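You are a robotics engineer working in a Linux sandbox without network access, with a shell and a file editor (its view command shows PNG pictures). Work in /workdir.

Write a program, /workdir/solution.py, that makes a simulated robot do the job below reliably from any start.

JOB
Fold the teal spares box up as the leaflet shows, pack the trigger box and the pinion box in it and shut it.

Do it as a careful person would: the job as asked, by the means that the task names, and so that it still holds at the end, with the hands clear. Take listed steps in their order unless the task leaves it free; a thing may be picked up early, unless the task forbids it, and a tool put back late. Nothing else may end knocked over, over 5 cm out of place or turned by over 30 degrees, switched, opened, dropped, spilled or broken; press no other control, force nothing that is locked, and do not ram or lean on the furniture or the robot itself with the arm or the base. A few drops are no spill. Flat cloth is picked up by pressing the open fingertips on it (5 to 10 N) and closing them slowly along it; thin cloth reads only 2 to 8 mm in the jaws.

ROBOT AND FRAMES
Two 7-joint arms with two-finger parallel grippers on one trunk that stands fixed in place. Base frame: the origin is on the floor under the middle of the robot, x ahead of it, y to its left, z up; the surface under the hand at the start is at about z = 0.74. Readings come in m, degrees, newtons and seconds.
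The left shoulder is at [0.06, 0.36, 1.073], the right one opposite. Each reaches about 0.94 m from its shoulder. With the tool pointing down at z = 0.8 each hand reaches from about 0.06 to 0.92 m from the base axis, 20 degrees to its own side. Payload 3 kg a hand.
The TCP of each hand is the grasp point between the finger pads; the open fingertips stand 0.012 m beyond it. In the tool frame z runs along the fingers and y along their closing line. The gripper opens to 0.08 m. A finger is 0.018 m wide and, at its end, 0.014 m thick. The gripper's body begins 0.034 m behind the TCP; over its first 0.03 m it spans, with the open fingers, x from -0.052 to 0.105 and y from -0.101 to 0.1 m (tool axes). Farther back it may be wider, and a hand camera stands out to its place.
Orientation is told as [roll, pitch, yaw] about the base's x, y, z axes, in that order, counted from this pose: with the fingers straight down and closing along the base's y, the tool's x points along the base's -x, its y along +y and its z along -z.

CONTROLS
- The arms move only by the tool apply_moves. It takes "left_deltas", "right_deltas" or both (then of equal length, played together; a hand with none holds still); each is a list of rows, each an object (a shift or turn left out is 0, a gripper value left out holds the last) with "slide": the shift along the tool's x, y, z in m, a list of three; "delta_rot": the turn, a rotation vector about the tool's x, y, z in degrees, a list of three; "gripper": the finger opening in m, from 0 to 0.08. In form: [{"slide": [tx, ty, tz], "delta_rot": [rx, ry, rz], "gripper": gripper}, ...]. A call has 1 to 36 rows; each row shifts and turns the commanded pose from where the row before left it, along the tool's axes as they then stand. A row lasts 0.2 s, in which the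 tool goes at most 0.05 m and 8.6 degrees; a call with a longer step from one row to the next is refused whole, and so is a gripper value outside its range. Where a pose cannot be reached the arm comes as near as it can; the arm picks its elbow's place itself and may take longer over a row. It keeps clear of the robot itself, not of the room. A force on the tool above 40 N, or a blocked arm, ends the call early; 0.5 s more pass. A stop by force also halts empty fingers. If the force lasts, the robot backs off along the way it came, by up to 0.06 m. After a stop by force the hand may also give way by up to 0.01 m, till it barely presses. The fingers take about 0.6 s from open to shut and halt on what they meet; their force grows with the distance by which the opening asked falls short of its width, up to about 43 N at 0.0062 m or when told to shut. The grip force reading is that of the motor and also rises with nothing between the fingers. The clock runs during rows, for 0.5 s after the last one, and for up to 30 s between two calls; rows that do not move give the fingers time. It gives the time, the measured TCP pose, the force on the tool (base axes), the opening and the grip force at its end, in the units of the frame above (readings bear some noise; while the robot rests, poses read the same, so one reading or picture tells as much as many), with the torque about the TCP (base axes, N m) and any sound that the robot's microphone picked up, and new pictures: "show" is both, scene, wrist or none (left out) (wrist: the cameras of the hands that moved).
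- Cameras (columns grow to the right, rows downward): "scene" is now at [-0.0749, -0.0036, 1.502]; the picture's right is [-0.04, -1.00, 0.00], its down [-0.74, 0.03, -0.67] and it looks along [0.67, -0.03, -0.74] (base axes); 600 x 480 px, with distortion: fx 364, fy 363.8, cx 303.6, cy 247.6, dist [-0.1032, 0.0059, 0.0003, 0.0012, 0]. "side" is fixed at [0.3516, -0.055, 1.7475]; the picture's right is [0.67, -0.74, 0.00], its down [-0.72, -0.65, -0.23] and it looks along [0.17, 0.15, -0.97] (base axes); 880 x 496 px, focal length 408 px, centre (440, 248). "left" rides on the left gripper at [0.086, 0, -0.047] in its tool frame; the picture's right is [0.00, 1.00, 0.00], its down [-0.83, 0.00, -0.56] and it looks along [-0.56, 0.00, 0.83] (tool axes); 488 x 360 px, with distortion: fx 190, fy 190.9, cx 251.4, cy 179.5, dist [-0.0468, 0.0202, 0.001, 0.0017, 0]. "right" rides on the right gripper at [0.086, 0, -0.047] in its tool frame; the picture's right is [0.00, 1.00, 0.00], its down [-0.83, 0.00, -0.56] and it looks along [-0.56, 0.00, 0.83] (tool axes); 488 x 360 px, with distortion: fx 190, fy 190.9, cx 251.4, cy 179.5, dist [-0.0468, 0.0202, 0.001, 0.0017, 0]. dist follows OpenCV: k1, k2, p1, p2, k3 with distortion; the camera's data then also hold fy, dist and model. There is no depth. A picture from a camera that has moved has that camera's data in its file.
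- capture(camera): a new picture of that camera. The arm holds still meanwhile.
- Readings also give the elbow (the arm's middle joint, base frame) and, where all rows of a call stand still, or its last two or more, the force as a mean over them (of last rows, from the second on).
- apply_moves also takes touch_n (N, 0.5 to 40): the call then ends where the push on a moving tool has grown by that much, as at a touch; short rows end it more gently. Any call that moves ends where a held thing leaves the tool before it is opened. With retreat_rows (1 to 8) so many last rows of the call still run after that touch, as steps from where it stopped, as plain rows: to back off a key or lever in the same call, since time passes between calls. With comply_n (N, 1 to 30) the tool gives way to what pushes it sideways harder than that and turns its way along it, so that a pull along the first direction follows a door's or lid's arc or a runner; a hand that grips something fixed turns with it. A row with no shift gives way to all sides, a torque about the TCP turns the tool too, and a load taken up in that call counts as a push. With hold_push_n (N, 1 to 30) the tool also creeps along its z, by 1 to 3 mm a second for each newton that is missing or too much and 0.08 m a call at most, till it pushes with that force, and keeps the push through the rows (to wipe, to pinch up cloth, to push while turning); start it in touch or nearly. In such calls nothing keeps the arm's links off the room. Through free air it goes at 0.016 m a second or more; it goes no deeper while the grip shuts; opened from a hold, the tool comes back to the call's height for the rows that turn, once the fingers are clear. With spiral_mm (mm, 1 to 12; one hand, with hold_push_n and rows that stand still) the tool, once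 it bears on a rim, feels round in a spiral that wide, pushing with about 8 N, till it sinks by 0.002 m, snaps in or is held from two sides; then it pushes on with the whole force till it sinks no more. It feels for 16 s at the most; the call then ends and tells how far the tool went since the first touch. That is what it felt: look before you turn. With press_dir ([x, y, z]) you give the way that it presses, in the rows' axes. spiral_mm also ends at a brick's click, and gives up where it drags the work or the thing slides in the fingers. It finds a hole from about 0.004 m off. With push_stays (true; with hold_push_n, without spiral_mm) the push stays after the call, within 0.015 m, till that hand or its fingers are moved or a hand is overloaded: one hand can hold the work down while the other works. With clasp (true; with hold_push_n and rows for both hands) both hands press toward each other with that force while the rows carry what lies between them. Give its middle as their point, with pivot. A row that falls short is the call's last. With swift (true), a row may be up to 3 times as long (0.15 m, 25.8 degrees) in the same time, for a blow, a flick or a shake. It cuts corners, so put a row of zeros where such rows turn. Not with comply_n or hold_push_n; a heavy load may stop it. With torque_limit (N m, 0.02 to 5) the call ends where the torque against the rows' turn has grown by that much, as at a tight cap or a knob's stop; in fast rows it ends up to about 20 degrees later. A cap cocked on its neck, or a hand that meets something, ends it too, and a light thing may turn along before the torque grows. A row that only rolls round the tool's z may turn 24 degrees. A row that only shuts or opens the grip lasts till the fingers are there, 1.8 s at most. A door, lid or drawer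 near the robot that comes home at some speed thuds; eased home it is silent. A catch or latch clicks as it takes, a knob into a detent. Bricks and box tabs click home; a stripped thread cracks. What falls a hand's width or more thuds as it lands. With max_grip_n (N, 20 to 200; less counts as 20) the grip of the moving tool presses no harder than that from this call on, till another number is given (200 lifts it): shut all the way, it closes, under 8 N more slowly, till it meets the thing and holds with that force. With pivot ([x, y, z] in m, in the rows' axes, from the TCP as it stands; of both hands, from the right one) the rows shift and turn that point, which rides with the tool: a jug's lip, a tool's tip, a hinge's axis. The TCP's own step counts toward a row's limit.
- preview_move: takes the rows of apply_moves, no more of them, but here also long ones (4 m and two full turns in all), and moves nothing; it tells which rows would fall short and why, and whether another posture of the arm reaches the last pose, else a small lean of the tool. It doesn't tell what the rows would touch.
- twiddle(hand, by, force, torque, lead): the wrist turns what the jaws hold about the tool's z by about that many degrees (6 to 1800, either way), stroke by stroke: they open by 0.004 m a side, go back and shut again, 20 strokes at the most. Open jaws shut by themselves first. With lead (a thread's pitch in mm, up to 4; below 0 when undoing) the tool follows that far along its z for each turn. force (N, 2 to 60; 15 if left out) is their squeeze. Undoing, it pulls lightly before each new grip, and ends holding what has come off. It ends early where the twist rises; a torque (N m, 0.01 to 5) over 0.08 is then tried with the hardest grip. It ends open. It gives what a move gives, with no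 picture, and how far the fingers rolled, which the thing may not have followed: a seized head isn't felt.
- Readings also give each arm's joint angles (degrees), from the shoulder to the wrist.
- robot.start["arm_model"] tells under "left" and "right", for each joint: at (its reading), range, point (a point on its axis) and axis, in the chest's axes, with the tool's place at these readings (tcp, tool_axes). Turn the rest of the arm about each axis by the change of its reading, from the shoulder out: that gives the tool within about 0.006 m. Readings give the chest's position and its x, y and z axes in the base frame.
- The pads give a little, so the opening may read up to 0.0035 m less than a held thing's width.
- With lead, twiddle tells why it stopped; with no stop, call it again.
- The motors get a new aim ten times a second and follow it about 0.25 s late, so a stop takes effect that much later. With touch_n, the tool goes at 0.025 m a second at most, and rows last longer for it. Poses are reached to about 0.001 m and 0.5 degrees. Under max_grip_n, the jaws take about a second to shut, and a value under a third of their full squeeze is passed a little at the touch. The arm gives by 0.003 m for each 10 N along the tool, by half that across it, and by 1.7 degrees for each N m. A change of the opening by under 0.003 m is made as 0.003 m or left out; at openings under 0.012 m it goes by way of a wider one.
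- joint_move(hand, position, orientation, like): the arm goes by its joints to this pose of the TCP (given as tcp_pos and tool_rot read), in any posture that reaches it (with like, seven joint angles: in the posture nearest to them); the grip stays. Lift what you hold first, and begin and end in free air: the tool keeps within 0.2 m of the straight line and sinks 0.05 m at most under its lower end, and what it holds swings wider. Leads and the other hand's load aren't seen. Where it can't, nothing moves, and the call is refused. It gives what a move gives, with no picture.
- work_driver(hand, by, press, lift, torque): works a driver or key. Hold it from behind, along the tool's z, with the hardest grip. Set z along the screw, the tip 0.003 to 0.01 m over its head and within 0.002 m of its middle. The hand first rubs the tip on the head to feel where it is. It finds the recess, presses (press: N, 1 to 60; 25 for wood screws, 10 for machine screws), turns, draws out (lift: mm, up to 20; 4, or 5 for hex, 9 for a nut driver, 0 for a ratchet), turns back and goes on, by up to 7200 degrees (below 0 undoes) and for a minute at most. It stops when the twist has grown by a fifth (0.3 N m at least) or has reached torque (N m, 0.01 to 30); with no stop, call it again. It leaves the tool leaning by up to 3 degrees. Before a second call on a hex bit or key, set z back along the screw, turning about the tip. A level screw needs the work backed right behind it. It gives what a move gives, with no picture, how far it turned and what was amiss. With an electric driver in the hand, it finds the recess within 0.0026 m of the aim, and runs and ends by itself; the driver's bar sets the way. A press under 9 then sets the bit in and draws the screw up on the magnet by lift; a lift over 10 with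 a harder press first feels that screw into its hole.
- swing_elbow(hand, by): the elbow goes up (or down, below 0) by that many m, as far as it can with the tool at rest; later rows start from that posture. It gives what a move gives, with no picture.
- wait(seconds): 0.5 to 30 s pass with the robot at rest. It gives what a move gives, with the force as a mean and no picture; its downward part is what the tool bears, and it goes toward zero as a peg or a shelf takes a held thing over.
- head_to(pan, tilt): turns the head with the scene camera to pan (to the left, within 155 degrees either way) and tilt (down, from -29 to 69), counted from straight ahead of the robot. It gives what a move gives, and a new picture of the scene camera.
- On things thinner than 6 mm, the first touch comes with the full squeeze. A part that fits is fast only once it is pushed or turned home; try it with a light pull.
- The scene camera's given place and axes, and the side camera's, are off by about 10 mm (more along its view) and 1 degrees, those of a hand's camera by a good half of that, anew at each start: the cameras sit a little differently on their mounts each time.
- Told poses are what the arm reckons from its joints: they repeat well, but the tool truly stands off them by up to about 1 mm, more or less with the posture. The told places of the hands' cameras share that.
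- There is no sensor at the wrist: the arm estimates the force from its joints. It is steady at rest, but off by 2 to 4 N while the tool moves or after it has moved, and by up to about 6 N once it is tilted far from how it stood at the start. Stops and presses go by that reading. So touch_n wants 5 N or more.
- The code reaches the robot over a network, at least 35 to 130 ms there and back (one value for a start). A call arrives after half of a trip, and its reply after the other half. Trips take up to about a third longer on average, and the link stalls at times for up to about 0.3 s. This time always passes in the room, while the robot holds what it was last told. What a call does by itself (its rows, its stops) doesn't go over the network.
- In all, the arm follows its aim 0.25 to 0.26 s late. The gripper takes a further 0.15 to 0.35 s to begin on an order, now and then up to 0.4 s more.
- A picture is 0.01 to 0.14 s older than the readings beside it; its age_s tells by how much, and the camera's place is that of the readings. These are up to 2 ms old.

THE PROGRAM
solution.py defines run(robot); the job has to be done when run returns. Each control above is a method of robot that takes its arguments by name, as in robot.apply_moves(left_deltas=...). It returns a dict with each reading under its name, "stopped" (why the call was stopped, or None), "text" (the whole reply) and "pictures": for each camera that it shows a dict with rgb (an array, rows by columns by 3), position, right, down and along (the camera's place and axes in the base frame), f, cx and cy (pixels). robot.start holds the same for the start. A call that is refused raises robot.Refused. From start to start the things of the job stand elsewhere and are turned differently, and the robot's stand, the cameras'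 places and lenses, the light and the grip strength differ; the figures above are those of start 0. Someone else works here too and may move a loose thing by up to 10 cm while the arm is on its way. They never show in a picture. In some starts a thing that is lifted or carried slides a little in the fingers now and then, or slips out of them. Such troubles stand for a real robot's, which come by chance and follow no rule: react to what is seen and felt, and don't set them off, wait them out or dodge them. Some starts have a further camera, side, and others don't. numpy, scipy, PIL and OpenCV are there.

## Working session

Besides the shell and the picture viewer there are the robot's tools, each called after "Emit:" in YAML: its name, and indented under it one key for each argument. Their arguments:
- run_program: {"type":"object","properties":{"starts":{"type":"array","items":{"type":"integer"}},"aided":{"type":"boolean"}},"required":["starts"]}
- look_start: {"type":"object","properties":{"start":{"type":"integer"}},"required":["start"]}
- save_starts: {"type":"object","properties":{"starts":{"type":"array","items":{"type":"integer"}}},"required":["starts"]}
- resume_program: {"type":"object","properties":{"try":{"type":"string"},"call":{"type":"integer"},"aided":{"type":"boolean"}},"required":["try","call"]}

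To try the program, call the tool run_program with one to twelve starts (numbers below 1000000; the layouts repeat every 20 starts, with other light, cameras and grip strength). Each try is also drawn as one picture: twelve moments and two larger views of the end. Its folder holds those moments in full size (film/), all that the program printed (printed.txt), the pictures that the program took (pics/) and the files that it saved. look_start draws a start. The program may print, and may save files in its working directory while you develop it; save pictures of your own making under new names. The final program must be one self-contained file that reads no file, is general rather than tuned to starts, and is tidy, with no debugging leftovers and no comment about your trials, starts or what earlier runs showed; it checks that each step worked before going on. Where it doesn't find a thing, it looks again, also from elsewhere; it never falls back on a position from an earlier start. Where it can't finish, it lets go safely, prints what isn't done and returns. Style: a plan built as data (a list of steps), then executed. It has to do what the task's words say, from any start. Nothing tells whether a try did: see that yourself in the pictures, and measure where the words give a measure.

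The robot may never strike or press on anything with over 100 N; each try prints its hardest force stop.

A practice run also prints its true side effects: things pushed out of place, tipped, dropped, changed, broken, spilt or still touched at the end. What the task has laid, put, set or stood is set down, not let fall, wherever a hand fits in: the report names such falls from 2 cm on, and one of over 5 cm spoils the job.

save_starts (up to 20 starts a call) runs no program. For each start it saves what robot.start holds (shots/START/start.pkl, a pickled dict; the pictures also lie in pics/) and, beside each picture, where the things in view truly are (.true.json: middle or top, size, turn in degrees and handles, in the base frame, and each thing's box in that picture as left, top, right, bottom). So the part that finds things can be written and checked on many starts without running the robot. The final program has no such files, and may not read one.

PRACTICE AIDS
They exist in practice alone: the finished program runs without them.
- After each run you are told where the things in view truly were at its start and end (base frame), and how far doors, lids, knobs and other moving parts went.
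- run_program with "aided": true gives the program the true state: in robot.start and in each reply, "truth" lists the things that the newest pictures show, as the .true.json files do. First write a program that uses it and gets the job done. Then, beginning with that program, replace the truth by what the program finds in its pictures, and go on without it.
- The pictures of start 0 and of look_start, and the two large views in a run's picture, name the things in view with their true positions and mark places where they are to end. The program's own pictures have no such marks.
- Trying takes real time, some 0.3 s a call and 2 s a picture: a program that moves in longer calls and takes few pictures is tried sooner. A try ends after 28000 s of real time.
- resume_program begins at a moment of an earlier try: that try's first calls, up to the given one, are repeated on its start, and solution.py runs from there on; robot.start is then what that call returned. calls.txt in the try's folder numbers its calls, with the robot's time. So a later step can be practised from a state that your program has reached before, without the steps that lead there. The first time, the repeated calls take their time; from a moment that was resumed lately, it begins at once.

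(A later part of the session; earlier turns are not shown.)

```bash
cd /workdir && cat src/a_head.py src/b_arms.py src/c_model.py
```

```text
"""Fold the teal spares box as its leaflet shows, pack the two part boxes in it and shut it.

Lengths are in mm and angles in degrees. The hands are steered by their fingertips in the box frame: its
origin is on the bench under the middle of the box's base, y runs toward the lid (the robot's left), x runs
away from the robot and z is up. Card springs back, so every crease is bent too far and held for a while.
"""
from collections import namedtuple
from contextlib import suppress
from itertools import product

import cv2
import numpy as np
from scipy.optimize import least_squares, minimize
from scipy.spatial.transform import Rotation

X, Y, Z = np.eye(3)
LEFT, RIGHT = HANDS = ('left', 'right')


class Trouble(Exception):
    """Something did not go as planned."""


def vec(*values):
    return np.array(values, float)


def sin(angle):
    return np.sin(np.radians(angle))


def cos(angle):
    return np.cos(np.radians(angle))


def turn(axis, angle=1.0):
    return Rotation.from_rotvec(np.asarray(axis, float) * angle, degrees=True).as_matrix()


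def wrap(angle, period=360):
    return (angle + period / 2) % period - period / 2


def placed(points, spot):
    """Points of a thing that stands at spot = (x, y, yaw), in the frame that the spot is given in."""
    return np.asarray(points, float) @ turn(Z, spot[2]).T + vec(spot[0], spot[1], 0)


def relative(spot, frame):
    """A spot (x, y, yaw) as seen from another one."""
    x, y, _ = turn(Z, -frame[2]) @ vec(spot[0] - frame[0], spot[1] - frame[1], 0)
    return vec(x, y, wrap(spot[2] - frame[2]))


# ---------------------------------------------------------------- moving the hands

TIP = 12          # how far the fingertips stand beyond the TCP
HALF_FINGER = 9   # half the width of a finger
THICK_FINGER = 14
FINGERS_DOWN = np.diag([-1.0, 1.0, -1.0])

Pose = namedtuple('Pose', 'at rot gap', defaults=(None, None, None))
STILL = Pose()


def tool(camera, lean=0, toward=None):
    """Fingers down with the hand camera on the given side; the wrist leans to that side, or to another."""
    upright = np.stack([camera, np.cross(-Z, camera), -Z], axis=1)
    return turn(np.cross(Z, camera if toward is None else toward), lean) @ upright


def arm_chain(model, joints):
    """TCP, tool axes and joint places of an arm, in the chest's frame (m)."""
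    rot, shift, places = np.eye(3), np.zeros(3), []
    for axis, point, change in zip(model['axis'], model['point'], np.asarray(joints) - model['at']):
        places.append(rot @ point + shift)
        joint = turn(axis, change)
        shift, rot = shift + rot @ (point - joint @ point), rot @ joint
    return rot @ model['tcp'] + shift, rot @ np.transpose(model['tool_axes']), places


def elbow_swing(places):
    """How far the elbow is swung outward from straight above the line from shoulder to wrist."""
    line = (places[4] - places[0]) / np.linalg.norm(places[4] - places[0])
    out, up = np.cross(Z, line) * np.sign(places[0][1]), Z - line * line[2]
    elbow = places[3] - places[0]
    return np.degrees(np.arctan2(elbow @ out, elbow @ up))


def posture(model, tcp, rot, swing):
    """Joint angles for a pose with the elbow swung out, which lets the two wrists work close together."""
    def misfit(joints):
        at, axes, places = arm_chain(model, joints)
        twist = Rotation.from_matrix(axes @ rot.T).as_rotvec(degrees=True)
        return np.r_[(at - tcp) * 1000, twist * 3, (elbow_swing(places) - swing) * 0.3]

    low, high = np.array(model['range'], float).T
    low[1] = 0
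    fits = [least_squares(misfit, [-20, 55, 65, 115, -65, 55, roll], bounds=(low + 4, high - 4), max_nfev=40)
            for roll in (-130, 40)]
    return min(fits, key=lambda fit: fit.cost + 1e-5 * abs(fit.x[6] + 45)).x


class Arms:
    """Turns fingertip poses in a frame on the bench into the robot's calls."""

    def __init__(self, robot):
        self.robot, self.state = robot, robot.start
        self.bench = 740.0
        self.clicks = 0
        self.frame = vec(0, 0, 0)
        self.aim = {hand: self.measured(hand) for hand in HANDS}
        self.unsure = set()    # hands whose aim the robot has changed by itself, at a stop or in a push

    def to_base(self, at, rot):
        return placed(at, self.frame) + Z * self.bench, turn(Z, self.frame[2]) @ rot

    def from_base(self, at, rot):
        back = turn(Z, -self.frame[2])
        return Pose(back @ (at - vec(self.frame[0], self.frame[1], self.bench)), back @ rot)

    def shift_frame(self, by):
        self.frame = vec(*placed(by, self.frame)[:2], self.frame[2])

    def measured(self, hand):
        rot = Rotation.from_euler('xyz', self.state[hand + '_tool_rot'], degrees=True).as_matrix() @ FINGERS_DOWN
        return vec(*self.state[hand + '_tcp_pos']) * 1000 + rot[:, 2] * TIP, rot

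    def pose(self, hand):
        return self.from_base(*self.measured(hand))

    def gap(self, hand):
        return self.state[hand + '_opening'] * 1000

    def force(self, hand):
        return turn(Z, -self.frame[2]) @ self.state[hand + '_wrist_force']

    def take_as_aim(self, hand):
        self.aim[hand] = self.measured(hand)

    def rows(self, hand, poses, step):
        """Rows that lead through the poses, each with the aim that it leaves behind."""
        at, rot = self.from_base(*self.aim[hand])[:2]
        rows = []
        for pose in poses:
            goal = at if pose.at is None else vec(*pose.at)
            twist = Rotation.from_matrix(rot.T @ (rot if pose.rot is None else pose.rot)).as_rotvec(degrees=True)
            angle = np.linalg.norm(twist)
            count = int(np.ceil(max((np.linalg.norm(goal - at) + TIP * np.radians(angle)) / step, angle / 8, 1)))
            shift = (goal - at) / count
            for _ in range(count):
                new_rot = rot @ turn(twist / count)
                slide = rot.T @ (shift - TIP * (new_rot[:, 2] - rot[:, 2])) / 1000
                row = {'slide': slide.tolist(), 'delta_rot': (twist / count).tolist()}
                if pose.gap is not None:
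                    row['gripper'] = float(np.clip(pose.gap, 0, 80)) / 1000
                at, rot = at + shift, new_rot
                rows.append((row, self.to_base(at, rot)))
        return rows

    def play(self, paths, step=45, **options):
        """Moves the hands along their paths together. Returns 'touch' or 'slip' where one ended the move."""
        rows = {hand: self.rows(hand, poses, step) for hand, poses in paths.items()}
        length = max(map(len, rows.values()))
        for hand_rows in rows.values():
            hand_rows += [({'slide': [0, 0, 0]}, hand_rows[-1][1])] * (length - len(hand_rows))
        for first in range(0, length, 36):
            part = {hand: hand_rows[first:first + 36] for hand, hand_rows in rows.items()}
            deltas = {hand + '_deltas': [row for row, _ in part[hand]] for hand in part}
            self.state = self.robot.apply_moves(**deltas, **options)
            self.clicks += self.state['text'].count('click')
            stop = self.state['stopped']
            short = any(words in self.state['text'] for words in ('out of reach', 'would meet'))
            for hand in part:
                self.aim[hand] = part[hand][-1][1]
                if stop or short or 'hold_push_n' in options:
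                    self.take_as_aim(hand)
                    self.unsure.add(hand)
                elif hand in self.unsure and np.linalg.norm(self.force(hand)) < 6:
                    self.unsure.remove(hand)
                    if np.linalg.norm(self.aim[hand][0] - self.measured(hand)[0]) > 2.5:
                        self.take_as_aim(hand)
            if stop and 'changed by as much' in stop:
                return 'touch'
            if stop and 'left the tool' in stop:
                return 'slip'
            if stop or short:
                raise Trouble(stop or 'an arm fell short of its pose')
        return None

    def go(self, hand, *poses, **options):
        return self.play({hand: poses}, **options)

    def travel(self, hand, at, rot, swing=50):
        """Goes through free air by the joints, so that the elbow ends where it is wanted."""
        at, rot = self.to_base(at, rot)
        tcp = (at - rot[:, 2] * TIP) / 1000
        like = posture(self.robot.start['arm_model'][hand], tcp - self.state['chest position'], rot, swing)
        angles = Rotation.from_matrix(rot @ FINGERS_DOWN).as_euler('xyz', degrees=True)
        self.state = self.robot.joint_move(hand=hand, position=tcp.tolist(), orientation=angles.tolist(),
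                                           like=like.tolist())
        self.aim[hand] = at, rot
        self.unsure.discard(hand)
        if self.state['stopped']:
            self.take_as_aim(hand)
            raise Trouble(self.state['stopped'])

    def wait(self, seconds):
        self.state = self.robot.wait(seconds=seconds)

    def touch(self, hand, *points, force=6, step=2):
        """Feels its way through the points; returns where it met something."""
        if self.go(hand, *map(Pose, points), touch_n=force, step=step) != 'touch':
            raise Trouble('a hand met nothing where it should have')
        return self.pose(hand).at

    def push(self, hand, force, way=-Z, rows=3, **options):
        along = self.pose(hand).rot.T @ way / np.linalg.norm(way)
        self.go(hand, *[STILL] * rows, hold_push_n=force, press_dir=along.tolist(), **options)

    def hold(self, hand, at, force, way=-Z):
        """Presses the card down at a point and keeps it so."""
        self.go(hand, Pose(at + Z * 10))
        self.touch(hand, at - Z * 8)
        self.push(hand, force, way, push_stays=True)

    def rise(self, hand, height=110):
        """Goes straight up. A hand that was pressing ends too low, so it measures and goes on."""
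        for _ in range(4):
            self.take_as_aim(hand)
            x, y, z = self.pose(hand).at
            if z > height - 2:
                return
            with suppress(Trouble):
                self.go(hand, Pose((x, y, height)))
        raise Trouble(f'the {hand} hand cannot rise freely')


# ---------------------------------------------------------------- the things of the job

CARD = 3.0
WALL_HEIGHT = 48.0

Panel = namedtuple('Panel', 'parent hinge out length outline')


def panel(parent, out, hinge, outline):
    """A panel whose crease lies `hinge` along `out`; its outline is given as (depth, across) on the flat blank."""
    across = Y if out[0] else X
    points = np.array([out * (hinge + depth) + across * side + Z * CARD / 2 for depth, side in outline])
    if np.cross(points, np.roll(points, -1, axis=0))[:, 2].sum() < 0:
        points = points[::-1]
    return Panel(parent, out * hinge, out, max(depth for depth, _ in outline), points)


def mirrored(half):
    return half + [(depth, -side) for depth, side in half[::-1]]


def blank():
    panels = {
        'base': panel(None, Y, -81.5, mirrored([(0, 91.5), (163, 91.5)])),
        'front wall': panel('base', -Y, 81.5, mirrored([(0, 93), (45, 93)])),
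        'wall top': panel('front wall', -Y, 126.5, mirrored([(0, 87), (6.5, 87)])),
        'inner wall': panel('wall top', -Y, 133, mirrored([(0, 87), (43, 87)])),
        'back wall': panel('base', Y, 81.5, mirrored([(0, 91.5), (45.5, 91.5)])),
        'lid': panel('back wall', Y, 127, mirrored([(0, 87), (153, 87)])),
        'flap': panel('lid', Y, 280, mirrored([(0, 82), (36, 71)])),
    }
    for name, sign in (('far', 1), ('near', -1)):
        side = f'{name} side'
        panels[side] = panel('base', X * sign, 91.5, mirrored([(0, 78), (45.5, 78)]))
        panels[f'{name} front ear'] = panel(side, -Y, 78, [(depth, sign * x) for depth, x in (
            (0, 94.5), (58, 94.5), (58, 126), (38, 135.5), (0, 135.5))])
        panels[f'{name} back ear'] = panel(side, Y, 78, [(depth, sign * x) for depth, x in (
            (0, 94.5), (52, 94.5), (52, 126), (33, 135.5), (0, 135.5))])
        panels[f'{name} wing'] = panel('lid', X * sign, 87, [
            (0, 133), (9, 135), (20, 145), (30, 160), (37, 173), (37, 262), (0, 275)])
    return panels


PANELS = blank()
ITEMS = {'trigger box': (75, 45, 28), 'pinion box': (50, 40, 32)}
Item = namedtuple('Item', 'spot size')


def on_chain(angles, reach, proud=0.0):
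    """A point `reach` along the back wall, the lid or the flap (by how many angles are given), outside it."""
    at, slope = vec(0, 81.5, CARD / 2), 0
    for angle, length in zip(angles, [45.5, 153][:len(angles) - 1] + [reach]):
        slope += angle
        at = at + length * vec(0, cos(slope), sin(slope))
    return at + (CARD / 2 + proud) * vec(0, sin(slope), -cos(slope))


def cuboid(size):
    return np.array([(x, y, z) for x in (-0.5, 0.5) for y in (-0.5, 0.5) for z in (0, 1)]) * size


def panel_frames(spot, angles):
    """For each panel, the rotation and shift that take it from the flat blank to its place on the bench."""
    frames = {None: (turn(Z, spot[2]), vec(spot[0], spot[1], 0))}
    for name, part in PANELS.items():
        rot, shift = frames[part.parent]
        fold, hinge = turn(np.cross(part.out, Z), angles[name]), part.hinge + Z * CARD / 2
        frames[name] = rot @ fold, shift + rot @ (hinge - fold @ hinge)
    return frames


def within(points, outline):
    """Which points lie inside a convex outline that runs anticlockwise."""
    along = np.roll(outline, -1, axis=0) - outline
    offset = points[:, None] - outline
    return (along[:, 0] * offset[..., 1] - along[:, 1] * offset[..., 0] >= 0).all(axis=1)


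def edge_samples(part, spacing=7):
    """Points on a panel's outline, their outward normals, and which of them are cut edge and not crease."""
    points, normals = [], []
    for a, b in zip(part.outline, np.roll(part.outline, -1, axis=0)):
        length = np.linalg.norm(b - a)
        for share in np.linspace(3.5 / length, 1 - 3.5 / length, int(length // spacing)):
            points.append(a + share * (b - a))
            normals.append(np.cross(b - a, Z) / length)
    points, normals = np.array(points), np.array(normals)
    joined = [within(points + 0.5 * normals, other.outline) for other in PANELS.values()]
    return points, normals, ~np.any(joined, axis=0)


EDGES = {name: edge_samples(part) for name, part in PANELS.items()}


def carried_by(names):
    """The panels that move when these creases do."""
    moved = list(names)
    for name, part in PANELS.items():
        if part.parent in moved and name not in moved:
            moved.append(name)
    return moved


def in_the_way(item, place):
    """Whether an item lies where the blank and the fingers round it need the bench."""
    corners = placed(cuboid(item.size), relative(item.spot, place))
    return bool(np.any((np.abs(corners[:, 0]) < 185) & (corners[:, 1] > -220) & (corners[:, 1] < 350)))
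```

```bash
cd /workdir && cat src/d_eyes.py
```

```text
# ---------------------------------------------------------------- seeing

TEAL = 0.2    # least (green - red) / (green + red) of the card
CELL = 4      # of the top view
GRID = np.stack(np.meshgrid(np.arange(100, 1050, CELL), np.arange(-650, 850, CELL), [0], indexing='ij'), -1)[:, :, 0]
MOUNT_SPREAD = {'scene': (12, 12, 20, 1, 1, 1), LEFT: (6, 6, 9, 0.7, 0.7, 0.7), RIGHT: (6, 6, 9, 0.7, 0.7, 0.7)}

BENCH_FACE = 4    # cells of the top view that the bench's front face takes up
HANDIEST = vec(510, 80, 8)

Edges = namedtuple('Edges', 'panel flat pixel normal outer')


def sample(image, pixels):
    pixels = np.asarray(pixels, np.float32)
    return cv2.remap(image, pixels[..., 0], pixels[..., 1], cv2.INTER_LINEAR)


def tealness(rgb):
    return (rgb[..., 1] - rgb[..., 0]) / (rgb[..., 1] + rgb[..., 0] + 12)


def disc(radius):
    return cv2.getStructuringElement(cv2.MORPH_ELLIPSE, (2 * radius + 1, 2 * radius + 1))


class View:
    """A picture with its camera. Points are in the base frame, in mm, with z counted from the bench."""

    def __init__(self, camera, picture, bench, mounts):
        self.camera, self.mounts = camera, mounts
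        self.rgb = np.asarray(picture['rgb'], np.float32)
        self.teal = cv2.GaussianBlur(tealness(self.rgb), (0, 0), 0.6)
        self.told_at = vec(*picture['position']) * 1000 - Z * bench
        self.told_axes = np.array([picture['right'], picture['down'], picture['along']], float).T
        self.focal = vec(picture['f'], picture.get('fy', picture['f']))
        self.centre = vec(picture['cx'], picture['cy'])
        self.distortion = picture.get('dist', (0, 0, 0, 0, 0))

    @property
    def at(self):
        return self.told_at + self.told_axes @ self.mounts[self.camera][:3]

    @property
    def axes(self):
        return self.told_axes @ turn(self.mounts[self.camera][3:])

    def project(self, points):
        seen = (points - self.at) @ self.axes
        x, y = np.moveaxis(np.clip(seen[..., :2] / np.maximum(seen[..., 2:], 1), -1.7, 1.7), -1, 0)
        k1, k2, p1, p2, k3 = self.distortion
        square = x * x + y * y
        gain = 1 + square * (k1 + square * (k2 + square * k3))
        bent = [x * gain + 2 * p1 * x * y + p2 * (square + 2 * x * x),
                y * gain + 2 * p2 * x * y + p1 * (square + 2 * y * y)]
        return np.stack(bent, axis=-1) * self.focal + self.centre

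    def point_at_height(self, pixel, z):
        ray = cv2.undistortPoints(((pixel - self.centre) / self.focal)[None, None], np.eye(3), vec(*self.distortion))
        ray = self.axes @ vec(*ray[0, 0], 1)
        return self.at + ray * (z - self.at[2]) / min(ray[2], -1e-3)

    def patches(self, kind):
        """The pixels of the bench or of an item, by their colour against the wood's nearby, which undoes any cast."""
        red, green, blue = np.moveaxis(np.log(cv2.GaussianBlur(self.rgb, (0, 0), 0.7) + 3), -1, 0)
        colour = np.stack([red - green, blue - green, green], axis=-1)
        brown = (red - green > 0.1) & (green - blue > 0.2) & (green > 3.7)
        if brown.sum() < 200:
            return np.zeros(brown.shape, np.uint8)
        colour -= np.median(colour[brown], axis=0)
        lit = colour[..., 2] > -0.95
        weight = (lit & (np.linalg.norm(colour[..., :2], axis=-1) < 0.2)).astype(np.float32)[..., None]
        colour -= cv2.blur(colour * weight, (61, 61)) / (cv2.blur(weight, (61, 61))[..., None] + 0.03)
        redder, bluer, lighter = np.moveaxis(colour, -1, 0)
        odd = np.hypot(redder, bluer) > 0.14
        if kind == 'trigger box':
            return cv2.morphologyEx((redder > 0.25).astype(np.uint8), cv2.MORPH_CLOSE, disc(2))
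        grey = (redder > -0.65) & (odd & (redder < 0) & (bluer > 0.05) | (lighter < -0.85) & (redder < 0.15))
        return cv2.morphologyEx((lit & ~odd if kind == 'wood' else grey).astype(np.uint8), cv2.MORPH_OPEN, disc(2))

    def shadow(self, points):
        """Where points lie in the top view, as (column, row)."""
        on_bench = self.at + (points - self.at) * (self.at[2] / (self.at[2] - points[:, 2:]))
        return (on_bench - GRID[0, 0])[:, 1::-1] / CELL

    def hidden(self, points, owners, frames):
        """Which points have another panel between them and the camera, and which have one on their ray at all."""
        behind, covered = np.zeros((2, len(points)), bool)
        eye = self.at
        for index, (name, part) in enumerate(PANELS.items()):
            rot, shift = frames[name]
            start, rays = (eye - shift) @ rot, (points - eye) @ rot
            share = (CARD / 2 - start[2]) / (rays[:, 2] + 1e-9)
            hit = within(start + rays * share[:, None], part.outline) & (share > 0) & (owners != index)
            behind |= hit & (share < 1)
            covered |= hit
        return behind, covered

    def edges(self, frames, names=PANELS):
        """The edges of the panels' visible faces that should show against the bench or by their brown flutes."""
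        parts = []
        for name in names:
            (rot, shift), (points, normals, cut) = frames[name], EDGES[name]
            flat = points + Z * CARD / 2 * np.sign((self.at - shift) @ rot[:, 2] - CARD / 2)
            parts.append((np.full(len(flat), list(PANELS).index(name)), flat, flat @ rot.T + shift, normals @ rot.T,
                          np.cross(Z, normals) @ rot.T, cut))
        owners, flat, points, out, along, cut = map(np.concatenate, zip(*parts))
        pixel = self.project(points)
        normal = (self.project(points + along) - pixel)[:, ::-1] * (1, -1)
        normal /= np.linalg.norm(normal, axis=1, keepdims=True) + 1e-9
        normal *= np.sign(((self.project(points + out) - pixel) * normal).sum(axis=1, keepdims=True))
        behind, _ = self.hidden(points, owners, frames)
        _, covered = self.hidden(points + 5 * out, owners, frames)
        flutes = cut & (((self.at - points) * out).sum(axis=1) > 0.3 * np.linalg.norm(self.at - points, axis=1))
        framed = ((pixel > 6) & (pixel < vec(*self.teal.shape[::-1]) - 7)).all(axis=1)
        keep = framed & ~behind & (flutes | ~covered)
        return Edges(owners[keep], flat[keep], pixel[keep], normal[keep], ~covered[keep])

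    def steps(self, edges, reach):
        """How sharply the teal ends at each of several offsets across each edge point."""
        offsets = np.arange(-reach - 1, reach + 1.1, 0.5)
        pixels = edges.pixel[:, None] + offsets[:, None] * edges.normal[:, None]
        along = edges.normal[:, None, ::-1] * (1.5, -1.5)
        lines = [sample(self.teal, pixels + along * side) for side in (-1, 0, 1)]
        drop = np.min([line[:, :-4] - line[:, 4:] for line in lines], axis=0)
        return offsets[2:-2], drop * (lines[1][:, :-4] > TEAL * 0.6)

    def support(self, edges, reach):
        """For each edge point, from 0 to 1, how well the picture shows an edge there."""
        if not len(edges.pixel):
            return np.zeros(0)
        return np.clip((self.steps(edges, reach)[1].max(axis=1) - 0.03) / 0.1, 0, 1)

    def match(self, edges, reach):
        """The edge points that the picture shows within reach (pixels), moved to where it shows them."""
        if not len(edges.pixel):
            return edges
        offsets, drop = self.steps(edges, reach + 0.5)
        best = 1 + np.argmax((drop * (1 - 0.5 * (offsets / reach) ** 2))[:, 1:-1], axis=1)
        before, peak, after = (drop[np.arange(len(best)), best + k] for k in (-1, 0, 1))
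        offset = offsets[best] + 0.25 * np.clip((after - before) / np.maximum(2 * peak - before - after, 1e-6), -2, 2)
        moved = edges._replace(pixel=edges.pixel + offset[:, None] * edges.normal)
        return Edges(*(field[peak > 0.08] for field in moved))


class Eyes:
    """Keeps track of the box and its creases by fitting their edges to the pictures, and finds the items."""

    def __init__(self, robot):
        self.robot = robot
        self.bench = 740.0
        self.mounts = {camera: np.zeros(6) for camera in MOUNT_SPREAD}
        self.box = None
        self.angles = dict.fromkeys(PANELS, 0.0)

    def view(self, camera):
        return View(camera, self.robot.capture(camera=camera)['pictures'][camera], self.bench, self.mounts)

    def agreement(self, views):
        """The share of the box's outline that the pictures confirm, in the better half of them."""
        frames = panel_frames(self.box, self.angles)
        shares = []
        for view in views:
            edges = view.edges(frames)
            shares.append(view.support(edges, 1)[edges.outer].sum() / max(edges.outer.sum(), 40))
        return np.median(shares)

    def fit(self, views, reaches, creases=(), cameras=(), names=PANELS):
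        """Adjusts the box's spot, and these creases and cameras' mounts, till the edges lie on the pictures'."""
        expected = np.r_[self.box, [self.angles[name] for name in creases], np.zeros(6 * len(cameras))]
        spread = np.r_[200, 200, 40, [6] * len(creases), [s for camera in cameras for s in MOUNT_SPREAD[camera]]]
        values = np.r_[expected[:3 + len(creases)], [v for camera in cameras for v in self.mounts[camera]]]

        def apply(values):
            self.box = values[:3].copy()
            self.angles.update(zip(creases, values[3:]))
            self.mounts.update(zip(cameras, values[3 + len(creases):].reshape(-1, 6).copy()))
            return panel_frames(self.box, self.angles)

        def misses(values):
            frames = apply(values)
            rots, shifts = (np.array([frames[name][k] for name in PANELS]) for k in (0, 1))
            return np.concatenate([
                ((view.project(np.einsum('nij,nj->ni', rots[e.panel], e.flat) + shifts[e.panel]) - e.pixel)
                 * e.normal).sum(axis=1) for view, e in zip(views, found)])

        for reach in reaches:
            frames = apply(values)
            found = [view.match(view.edges(frames, names), reach) for view in views]
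            for tolerance in (reach, reach / 2, reach / 4):
                miss = misses(values)
                slopes = np.transpose([(misses(values + nudge) - miss) / 0.01 for nudge in np.eye(len(values)) * 0.01])
                weighted = slopes.T / (1 + (miss / max(tolerance, 0.5)) ** 2)
                values = values - np.linalg.solve(weighted @ slopes + np.diag(spread ** -2.0),
                                                  weighted @ miss + (values - expected) / spread ** 2)
        apply(values)

    def search_box(self):
        """Finds the box anywhere on the bench by its teal outline in the head's picture."""
        view = self.view('scene')
        teal = np.pad(np.sign(sample(view.teal, view.project(GRID)) - TEAL), 100, constant_values=-1)
        guess = vec(500, 100, 0) if self.box is None else self.box
        middle = view.shadow(vec(guess[0], guess[1], 0)[None])[0] - 100
        best = (0, None)
        for yaw in guess[2] + (np.arange(-180, 180, 3) if self.box is None else np.arange(-42, 43, 3)):
            frames = panel_frames((guess[0], guess[1], yaw), self.angles)
            shape = np.zeros((201, 201), np.float32)
            for name, part in PANELS.items():
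                corners = view.shadow(part.outline @ frames[name][0].T + frames[name][1]) - middle
                cv2.fillConvexPoly(shape, np.round(corners).astype(np.int32), 1)
            _, score, _, (column, row) = cv2.minMaxLoc(cv2.matchTemplate(teal, shape / shape.sum(), cv2.TM_CCORR))
            if score > best[0]:
                best = score, vec(*GRID[row, column, :2], yaw)
        if best[0] < 0.4:
            return False
        self.box = best[1]
        self.fit([view], (8, 5, 3, 2))
        return True

    def calibrate(self, views):
        box = self.box
        if {view.camera for view in views} == set(self.mounts):
            for camera in self.mounts:
                self.fit([view for view in views if view.camera == camera], (20, 12, 8, 5, 3), cameras=[camera])
                self.box = box
            self.fit(views, (20, 6, 3, 2, 2), cameras=list(self.mounts))
            if min(self.agreement([view]) for view in views) > 0.45:
                return True
        self.box = box
        self.mounts.update({camera: np.zeros(6) for camera in self.mounts})
        return False

    def choose(self, views, guesses, names):
        """Of several guesses (spot, angles), keeps the one whose panels the pictures support best."""
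        def support(guess):
            frames = panel_frames(*guess)
            return sum((view.support(view.edges(frames, names), 2) - 0.25).sum() for view in views)

        self.box, angles = max(guesses, key=support)
        self.angles.update(angles)

    def scan(self, views, creases):
        """Tries these creases together over their whole range."""
        trials = [{}] + [dict(zip(creases, angles)) for angles in product(range(-30, 125, 4), repeat=len(creases))]
        self.choose(views, [(self.box, {**self.angles, **trial}) for trial in trials], carried_by(creases))

    def follow_box(self, creases=(), lost=False):
        """Measures where the box stands and how far these creases are bent; tells whether the result fits."""
        views = [self.view(camera) for camera in self.mounts]
        settled = [name for name in PANELS if name not in carried_by(creases)]
        before = self.box, dict(self.angles)
        if lost:
            shifts = product(range(-108, 109, 6), range(-108, 109, 6), [0])
            self.choose(views, [(self.box + shift, before[1]) for shift in shifts], settled)
        self.fit(views, (12, 8, 5, 3), names=settled if lost else PANELS)
        if lost and 'lid' in creases:
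            self.scan(views, ['back wall', 'lid'])
        for name in creases:
            self.scan(views, [name])
        bent = [name for name in PANELS if self.angles[name] > 1 and name not in ('wall top', 'inner wall')]
        self.fit(views, (5, 3, 2, 2), sorted({*creases, *bent}))
        if self.agreement(views) > 0.55:
            return True
        self.box = before[0]
        self.angles.update(before[1])
        return False

    def find_item(self, name, camera='scene'):
        """Fits the item's shape, lying on any of its faces, to the patches of its colour."""
        view = self.view(camera)
        mask = view.patches(name)
        length, width, height = ITEMS[name]
        best = (0.72, None)
        for contour in cv2.findContours(mask, cv2.RETR_EXTERNAL, cv2.CHAIN_APPROX_NONE)[0]:
            patch = (contour + np.array([[0.5, 0], [-0.5, 0], [0, 0.5], [0, -0.5]])).reshape(-1, 2)
            hull = cv2.convexHull(patch.astype(np.float32))
            area, start = cv2.contourArea(hull), view.point_at_height(patch.mean(axis=0), height / 2)

            def overlap(spot, size):
                shape = cv2.convexHull(view.project(placed(cuboid(size), spot)).astype(np.float32))
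                common = cv2.intersectConvexConvex(hull, shape)[0]
                return common / (area + cv2.contourArea(shape) - common)

            solid = cv2.contourArea(contour) > 0.5 * area
            within_reach = 200 < start[0] < 900 and abs(start[1]) < 550
            if not solid or not within_reach or overlap((start[0], start[1], 0), ITEMS[name]) < 0.3:
                continue
            for size, doubt in (((length, width, height), 0), ((length, height, width), 0.05),
                                ((width, height, length), 0.05)):
                for yaw in (0, 45, 90, 135):
                    first = vec(start[0], start[1], yaw)
                    fit = minimize(lambda spot: -overlap(spot, size), first, method='Nelder-Mead', options={
                        'initial_simplex': [first, *(first + np.diag([5, 5, 15]))], 'xatol': 0.2, 'fatol': 1e-3})
                    if -fit.fun - doubt > best[0]:
                        best = -fit.fun - doubt, Item(fit.x, size)
        return best[1]

    def clearance(self, ignored):
        """For each cell of the top view, how far the bench is bare round it, but for the box and these items."""
        items = [self.find_item(name) for name in ignored]
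        view = self.view('scene')
        wood = sample(view.patches('wood'), view.project(GRID))
        outlines = cv2.findContours(wood, cv2.RETR_EXTERNAL, cv2.CHAIN_APPROX_SIMPLE)[0]
        outline = np.concatenate([outline for outline in outlines if cv2.contourArea(outline) > 1000])
        bench = cv2.fillConvexPoly(np.zeros_like(wood), cv2.convexHull(outline), 1)
        bench[BENCH_FACE:] &= bench[:-BENCH_FACE].copy()
        frames = panel_frames(self.box, self.angles)
        loose = np.zeros_like(wood)
        for corners in ([part.outline @ frames[name][0].T + frames[name][1] for name, part in PANELS.items()]
                        + [placed(cuboid(item.size), item.spot) for item in items if item]):
            cv2.fillConvexPoly(loose, cv2.convexHull(np.round(view.shadow(corners)).astype(np.int32)), 1)
        bare = bench & cv2.morphologyEx(wood | cv2.dilate(loose, disc(4)), cv2.MORPH_CLOSE, disc(2))
        return CELL * (cv2.distanceTransform(bare, cv2.DIST_L2, 5) - cv2.distanceTransform(1 - bare, cv2.DIST_L2, 5))

    def choose_work_place(self):
        """The spot nearest to the handiest one where the blank and the fingers round it have bare bench."""
        clearance = self.clearance(ITEMS).astype(np.float32)
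        rim = ([(-168, y, 0) for y in range(-130, 241, 20)] + [(188, y, 0) for y in range(-140, 281, 20)]
               + [(x, y, 0) for x in range(-120, 121, 20) for y in (-205, 345)])
        places = np.array([(x, y) for x in range(400, 640, 4) for y in range(20, 160, 10)], float)
        best = (np.inf, None)
        for yaw in range(-20, 26):
            points = placed(rim, (0, 0, yaw))[:, :2] + places[:, None]
            lack = np.maximum(6 - sample(clearance, (points - GRID[0, 0, :2])[..., ::-1] / CELL), 0)
            cost = (lack ** 2).mean(axis=1) + (((places - HANDIEST[:2]) / (40, 25)) ** 2).sum(axis=1)
            cost += ((yaw - HANDIEST[2]) / 10) ** 2
            if cost.min() < best[0]:
                best = cost.min(), vec(*places[cost.argmin()], yaw)
        return best[1]

    def choose_parking(self, name, item, work_place):
        """A spot near the item that is out of the blank's way and leaves room for the fingers."""
        clearance = self.clearance([name])
        spots = GRID.reshape(-1, 3)
        ahead = np.max([((spots - vec(x, y, 0)) @ turn(Z, yaw))[:, 1] for x, y, yaw in (work_place, self.box)], axis=0)
        cost = (np.linalg.norm(spots[:, :2] - item.spot[:2], axis=1) + 10 * np.maximum(65 - clearance.ravel(), 0)
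                + 10 * np.maximum(ahead + 275, 0) + 10 * np.maximum(np.abs(spots[:, 0] - 550) - 170, 0))
        return vec(*spots[cost.argmin(), :2], work_place[2])
```

```bash
cd /workdir && sed -n 1,290p src/e_job.py
```

```text
# ---------------------------------------------------------------- the work

GRIP_HEIGHT = 7    # of the fingertips over an item's bottom, which keeps the palm above the walls


def corner_at(at, lean, side=Y):
    """Pose of a hand that leans to one side and has the other corner of its fingertips at a point."""
    return Pose(vec(*at) + HALF_FINGER * (side * cos(lean) - Z * sin(lean)), tool(side, lean))


def under_lid(wall, lid, length, lean):
    """The lid's end rests on the fingers' side, a little above their tips."""
    pose = corner_at(on_chain((wall, lid), length), lean)
    return pose._replace(at=pose.at + 19 * pose.rot[:, 2])


def behind_lid(wall, lid, reach, lean):
    return corner_at(on_chain((wall, lid), reach), lean)


def behind_wall(wall, reach, lean):
    return corner_at(on_chain((wall,), reach), lean)


def finger_on_lid(wall, lid, reach, lean=55):
    """The open jaws stand along y, and the front finger's outer corner is on the lid."""
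    return Pose(on_chain((wall, lid), reach) + (40 + THICK_FINGER) * vec(0, cos(lean), -sin(lean)), tool(-X, lean, Y))


def astride(wall, lid):
    """The front finger is on the lid while the rear one backs the back wall."""
    back = on_chain((wall,), 35)
    reach = min(np.arange(40, 120, 0.1),
                key=lambda r: abs(np.linalg.norm(on_chain((wall, lid), r) - back) - 80 - THICK_FINGER))
    _, dy, dz = on_chain((wall, lid), reach) - back
    return finger_on_lid(wall, lid, reach, np.degrees(np.arctan2(dz, -dy)))


def on_flap(lid, flap, reach, proud=0):
    return corner_at(on_chain((87, lid, flap), reach, proud), 35, -Y)


class Job:
    def __init__(self, robot):
        self.robot, self.arms, self.eyes = robot, Arms(robot), Eyes(robot)
        self.angles = self.eyes.angles
        self.work_place = None
        self.carrying = False

    # ---- looking

    def stand_aside(self):
        """Takes both hands out of the head's view of the bench."""
        arms = self.arms
        frame, arms.frame = arms.frame, vec(0, 0, 0)
        arms.play({LEFT: [Pose((450, 430, 280), gap=80)], RIGHT: [Pose((420, -430, 280), gap=80)]})
        arms.frame = frame

    def survey(self):
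        self.stand_aside()
        for pan, tilt in ((5, 54), (25, 50), (-20, 50)):
            self.robot.head_to(pan=pan, tilt=tilt)
            if self.eyes.search_box():
                self.arms.frame = self.eyes.box
                return
        raise Trouble('the spares box is not to be seen')

    def feel_bench(self):
        arms = self.arms
        arms.travel(RIGHT, (0, -35, 200), tool(-Y))
        arms.go(RIGHT, Pose((0, -35, 30)))
        arms.bench += arms.touch(RIGHT, (0, -35, -20), step=1.5)[2] - CARD
        self.eyes.bench = arms.bench
        arms.rise(RIGHT, 200)

    def calibrate(self):
        """Views the flat blank from several sides, which tells how the cameras sit on their mounts."""
        self.survey()
        views = []
        for hand, stations in ((RIGHT, ((0, -50, -Y), (0, -200, -Y), (10, -150, -X), (10, -40, -X))),
                               (LEFT, ((40, 220, Y), (20, 100, Y), (80, 200, -X), (60, 50, -X)))):
            for x, y, camera in stations:
                with suppress(self.robot.Refused):    # a station out of reach is left out
                    self.arms.travel(hand, (x, y, 190), tool(camera))
                    views.append(self.eyes.view(hand))
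            self.stand_aside()
        if not self.eyes.calibrate(views + [self.eyes.view('scene')]):
            raise Trouble('the views of the blank do not agree')
        self.arms.frame = self.eyes.box

    def inspect(self, left, right, creases):
        """Looks at the box from both sides and from the head; stations are (y, z)."""
        for attempt in range(3):
            if attempt == 2:
                self.survey()
            self.arms.frame = self.eyes.box
            self.arms.travel(RIGHT, (0, *right), tool(-Y))
            self.arms.travel(LEFT, (0, *left), tool(Y))
            if self.eyes.follow_box(creases, lost=attempt > 0):
                self.arms.frame = self.eyes.box
                return
        raise Trouble('the box does not look as it should')

    # ---- making room

    def make_room(self):
        """Sets aside what lies in the way and draws the box to where both hands can get round it."""
        for name in ITEMS:
            self.stand_aside()
            if self.work_place is None:
                self.work_place = self.eyes.choose_work_place()
            item = self.eyes.find_item(name)
            if item and in_the_way(item, self.work_place):
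                self.carry(name, self.eyes.choose_parking(name, item, self.work_place), lift=12)
        self.arms.frame = self.eyes.box
        x, y, yaw = relative(self.work_place, self.eyes.box)
        if np.hypot(x, y) > 8 or abs(yaw) > 2:
            self.slide_blank(vec(x, y, np.clip(yaw, -45, 45)))

    def room_made(self):
        x, y, yaw = relative(self.work_place, self.eyes.box)
        items = [self.eyes.find_item(name) for name in ITEMS]
        return (np.hypot(x, y) < 15 and abs(yaw) < 3
                and not any(item and in_the_way(item, self.work_place) for item in items))

    def slide_blank(self, to):
        """Leads the flat blank over the bench between the fingertips of both hands, which stand at its ends."""
        arms, floors = self.arms, {}
        ends = {LEFT: Pose(vec(20, 316 + THICK_FINGER, 0), tool(-X, 25, X), 0),
                RIGHT: Pose(vec(0, -177.5 - HALF_FINGER, 0), tool(-Y), 80)}

        def at_end(hand, clear, z, share=0):
            at, rot, gap = ends[hand]
            return Pose(placed(at + Y * clear * np.sign(at[1]) + Z * z, to * share), turn(Z, to[2] * share) @ rot, gap)

        for hand in HANDS:
            arms.travel(hand, *at_end(hand, 12, 150)[:2])
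        arms.play({hand: [at_end(hand, 12, 12)] for hand in HANDS})
        for hand in HANDS:
            floors[hand] = arms.touch(hand, at_end(hand, 12, -5).at, force=5, step=1)[2] + 1
        arms.play({hand: [at_end(hand, clear, floors[hand]) for clear in (12, -1.3)] for hand in HANDS}, step=4)
        shares = np.linspace(0, 1, 2 + int((np.hypot(*to[:2]) + 6 * abs(to[2])) / 12))
        arms.play({hand: [at_end(hand, -1.3, floors[hand], share) for share in shares] for hand in HANDS})
        self.eyes.box = vec(*placed((to[0], to[1], 0), arms.frame)[:2], arms.frame[2] + to[2])
        arms.play({hand: [at_end(hand, 8, z, 1) for z in (floors[hand], 170)] for hand in HANDS})
        arms.go(LEFT, Pose(gap=80))

    # ---- folding

    def prise(self, hand, hinge, out, length, rot, gap, preload=8, angle=32):
        """Presses on a flat panel's cut edge and lifts it by friction, so that it stays off the bench."""
        arms, holder = self.arms, LEFT if hand == RIGHT else RIGHT

        def at(reach, z):
            return hinge + out * reach + Z * z

        arms.go(hand, Pose(at(length + 14, 30), rot, gap), Pose(at(length + 14, 6)))
        floor = arms.touch(hand, at(length + 14, -5), force=5, step=1)[2]
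        edge = arms.touch(hand, at(length + 14, floor + 1), at(length, floor + 1))
        arms.shift_frame(out * ((edge - hinge) @ out - HALF_FINGER - length))
        stroke = [at(HALF_FINGER - preload + length * cos(a), floor + 0.3 + length * sin(a))
                  for a in (0, *np.linspace(0, angle, 7))]
        held_at = arms.pose(holder).at
        arms.go(hand, Pose(at(length + HALF_FINGER + 1, floor + 0.3)), *map(Pose, stroke))
        arms.go(hand, Pose(at(length + HALF_FINGER + 5, length * sin(angle))))
        # Where the card has slid, it has taken the holding hand along.
        arms.shift_frame(out * ((arms.pose(holder).at - held_at) @ out))
        return floor

    def crease(self, hand, name, along, rot, gap, angle, lean=28):
        """Bends a panel of the flat blank up and over to an angle, holds it there and lets it spring back."""
        arms, out, length = self.arms, PANELS[name].out, PANELS[name].length
        hinge = PANELS[name].hinge + along

        def finger(reach, z, tilt=0):
            leaning = turn(np.cross(Z, out), tilt)
            return Pose(hinge + out * reach + Z * z + leaning @ out * HALF_FINGER, leaning @ rot, gap)

        start = min(self.angles[name], 65)
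        if start < 20:
            self.prise(hand, hinge, out, length, rot, gap, angle=32 if length > 40 else 36)
            start = np.degrees(np.arcsin(7.3 / length))
        else:
            arms.go(hand, finger(length + 5, 55))
        low = max(length * sin(start) - 7, 1.2)
        overlap = length * sin(start) - low
        path = [finger(length + 5, low + 0.3)]
        for a in np.linspace(start, 70, 9):
            tilt = max(0, a - 25) * 0.36
            path.append(finger(length * cos(a) + 1.5 * sin(a) - 3 - overlap * sin(tilt),
                               0.3 + length * sin(a) - overlap * cos(tilt), tilt))
        for a in np.linspace(85, angle, 7):
            reach = length - HALF_FINGER
            path.append(finger(reach * cos(a) + 1.5 * sin(a), 1.5 + reach * sin(a) - 1.5 * cos(a),
                               min(lean, 16 + (a - 70) * 0.3)))
        self.angles[name] = 0.57 * angle
        arms.go(hand, *path, step=15)
        arms.wait(8)
        arms.go(hand, *path[-2:-7:-1], finger(length * 0.8, length - 5, 14), finger(length + 10, length + 40, 10),
                step=25)

    def fold_far(self, name, y, gap, angle, hold):
        """The left hand folds a panel on the far side toward the robot; the right one holds."""
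        arms, hold = self.arms, vec(*hold)
        left, right = (60, 200 + y / 2, 200), (-60, -150 + y / 2, 200)
        arms.travel(LEFT, left, tool(-X))
        arms.travel(RIGHT, right, tool(-X, 20))
        arms.play({LEFT: [Pose((155, y, 150), gap=gap)], RIGHT: [Pose((-60, hold[1], 150), gap=80)]})
        arms.go(RIGHT, Pose((hold[0], hold[1], 60)))
        arms.hold(RIGHT, hold, 28, vec(-0.2, 0, -1))
        self.crease(LEFT, name, Y * y, tool(-X), gap, angle)
        arms.rise(RIGHT)
        arms.play({LEFT: [Pose(left, tool(-X), 80)], RIGHT: [Pose((-100, -100 + y / 2, 170))]})

    def fold_near(self, name, y, gap, angle, hold, lean, swing):
        """The right hand folds a panel on the near side away from the robot; the left one holds."""
        arms, hold = self.arms, vec(*hold)
        left, right = (60, 200 + y * 0.7, 200), (-150, -60 + y / 2, 150)
        arms.travel(LEFT, left, tool(X, lean), swing)
        arms.travel(RIGHT, right, tool(-X))
        arms.go(LEFT, Pose((hold[0], hold[1], 110), gap=80), Pose((hold[0], hold[1], 60)))
        arms.hold(LEFT, hold, 28, vec(-0.1, 0, -1))
        arms.go(RIGHT, Pose((-170, y - 40, 80), gap=gap))
        self.crease(RIGHT, name, Y * y, tool(-X), gap, angle)
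        arms.go(RIGHT, Pose(right, gap=80))
        arms.rise(LEFT)
        arms.go(LEFT, Pose(left))

    def fold_flap(self, angle):
        arms = self.arms
        arms.travel(LEFT, (0, 380, 200), tool(Y))
        arms.travel(RIGHT, (0, 0, 200), tool(-Y, 15))
        arms.go(RIGHT, Pose((0, 172, 100), tool(-Y, 12), 80))
        arms.hold(RIGHT, vec(0, 172, 5), 28, vec(0, -0.1, -1))
        self.crease(LEFT, 'flap', Y * 0, tool(Y), 80, angle, lean=22)
        arms.rise(RIGHT)
        arms.play({LEFT: [Pose((0, 380, 200))], RIGHT: [Pose((0, 0, 200))]})

    def fold_ears(self, end, reach, hold):
        """Swings the two ears at the front or back end inward with the outside of a finger."""
        arms, sign = self.arms, 1 if end == 'back' else -1
        hand, holder = (LEFT, RIGHT) if end == 'back' else (RIGHT, LEFT)
        arms.play({holder: [Pose((0, hold, 100), gap=80)], hand: [Pose((0, 150 * sign, 100), gap=50)]})
        arms.hold(holder, vec(0, hold, CARD), 20)
        for name, side in ((f'far {end} ear', 1), (f'near {end} ear', -1)):
            def finger(a, clear=0, z=None):
                along, face = vec(-side * sin(a), sign * cos(a), 0), vec(side * cos(a), sign * sin(a), 0)
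                offset = abs(face[0]) * THICK_FINGER / 2 + abs(face[1]) * HALF_FINGER + CARD / 2 + clear
                # The finger rises on its way, which keeps the ear's lower corner off the card under it.
                height = 7 + 11 * sin(max(a, 0)) if z is None else z
                return Pose(vec(side * 60.5, sign * 78, height) + reach * along + offset * face)

            if self.angles[name] >= EAR_FOLDED[0]:
                continue
            self.angles[name] = 84
            arms.go(hand, finger(-28, 8, 70), finger(-28, 8, 60), finger(-28, 8), *map(finger, np.linspace(-28, 20, 5)))
            arms.go(hand, *map(finger, np.linspace(32, 90, 6)))
            arms.go(hand, *map(finger, np.linspace(100, 132, 4)))
            arms.wait(7)
            arms.go(hand, *[finger(a, 0, z) for a, z in ((119, 14), (106, 12), (93, 10), (80, 8))],
                    finger(76, 10, 7), STILL, finger(76, 10, 62))
        arms.rise(holder)
        arms.go(hand, Pose((0, 170 * sign, 150), gap=80))

    def raise_front_wall(self):
        arms = self.arms
        arms.play({LEFT: [Pose((0, 35, 100), gap=80)], RIGHT: [Pose((0, -192, 120), gap=80)]})
        arms.hold(LEFT, vec(0, 35, CARD), 28)
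        floor = 0
        if self.angles['front wall'] < 20:
            floor = self.prise(RIGHT, vec(0, -126.6, 0), -Y, 51, tool(-Y), 80, preload=7, angle=40)

        def finger(reach, z, lean=22, overlap=0):
            pose = corner_at((0, -81.5 - reach, z + floor), lean, -Y)
            return pose._replace(at=pose.at + overlap * pose.rot[:, 2])

        self.angles.update({'front wall': 51, 'wall top': 3, 'inner wall': 12})
        arms.go(RIGHT, finger(102, 1.2, 0), step=15)
        for sweep in ((8, 12, 16, 20, 25), (30, 35, 40), (47, 54, 60)):
            arms.go(RIGHT, *[finger(91 * cos(a), 91 * sin(a), min(22, a - 8), 11) for a in sweep], step=15)
        arms.go(RIGHT, finger(26, 59), finger(14, 56), step=15)
        arms.go(RIGHT, finger(3, 55), finger(-1, 55), step=15)
        arms.wait(5)
        arms.go(RIGHT, finger(30, 50), finger(70, 50), finger(90, 130))
        arms.rise(LEFT)

    def roll_inner_wall(self):
        """One finger backs the front wall while the other rolls the inner wall over it, down to its slots."""
        arms, clicks = self.arms, self.arms.clicks
```

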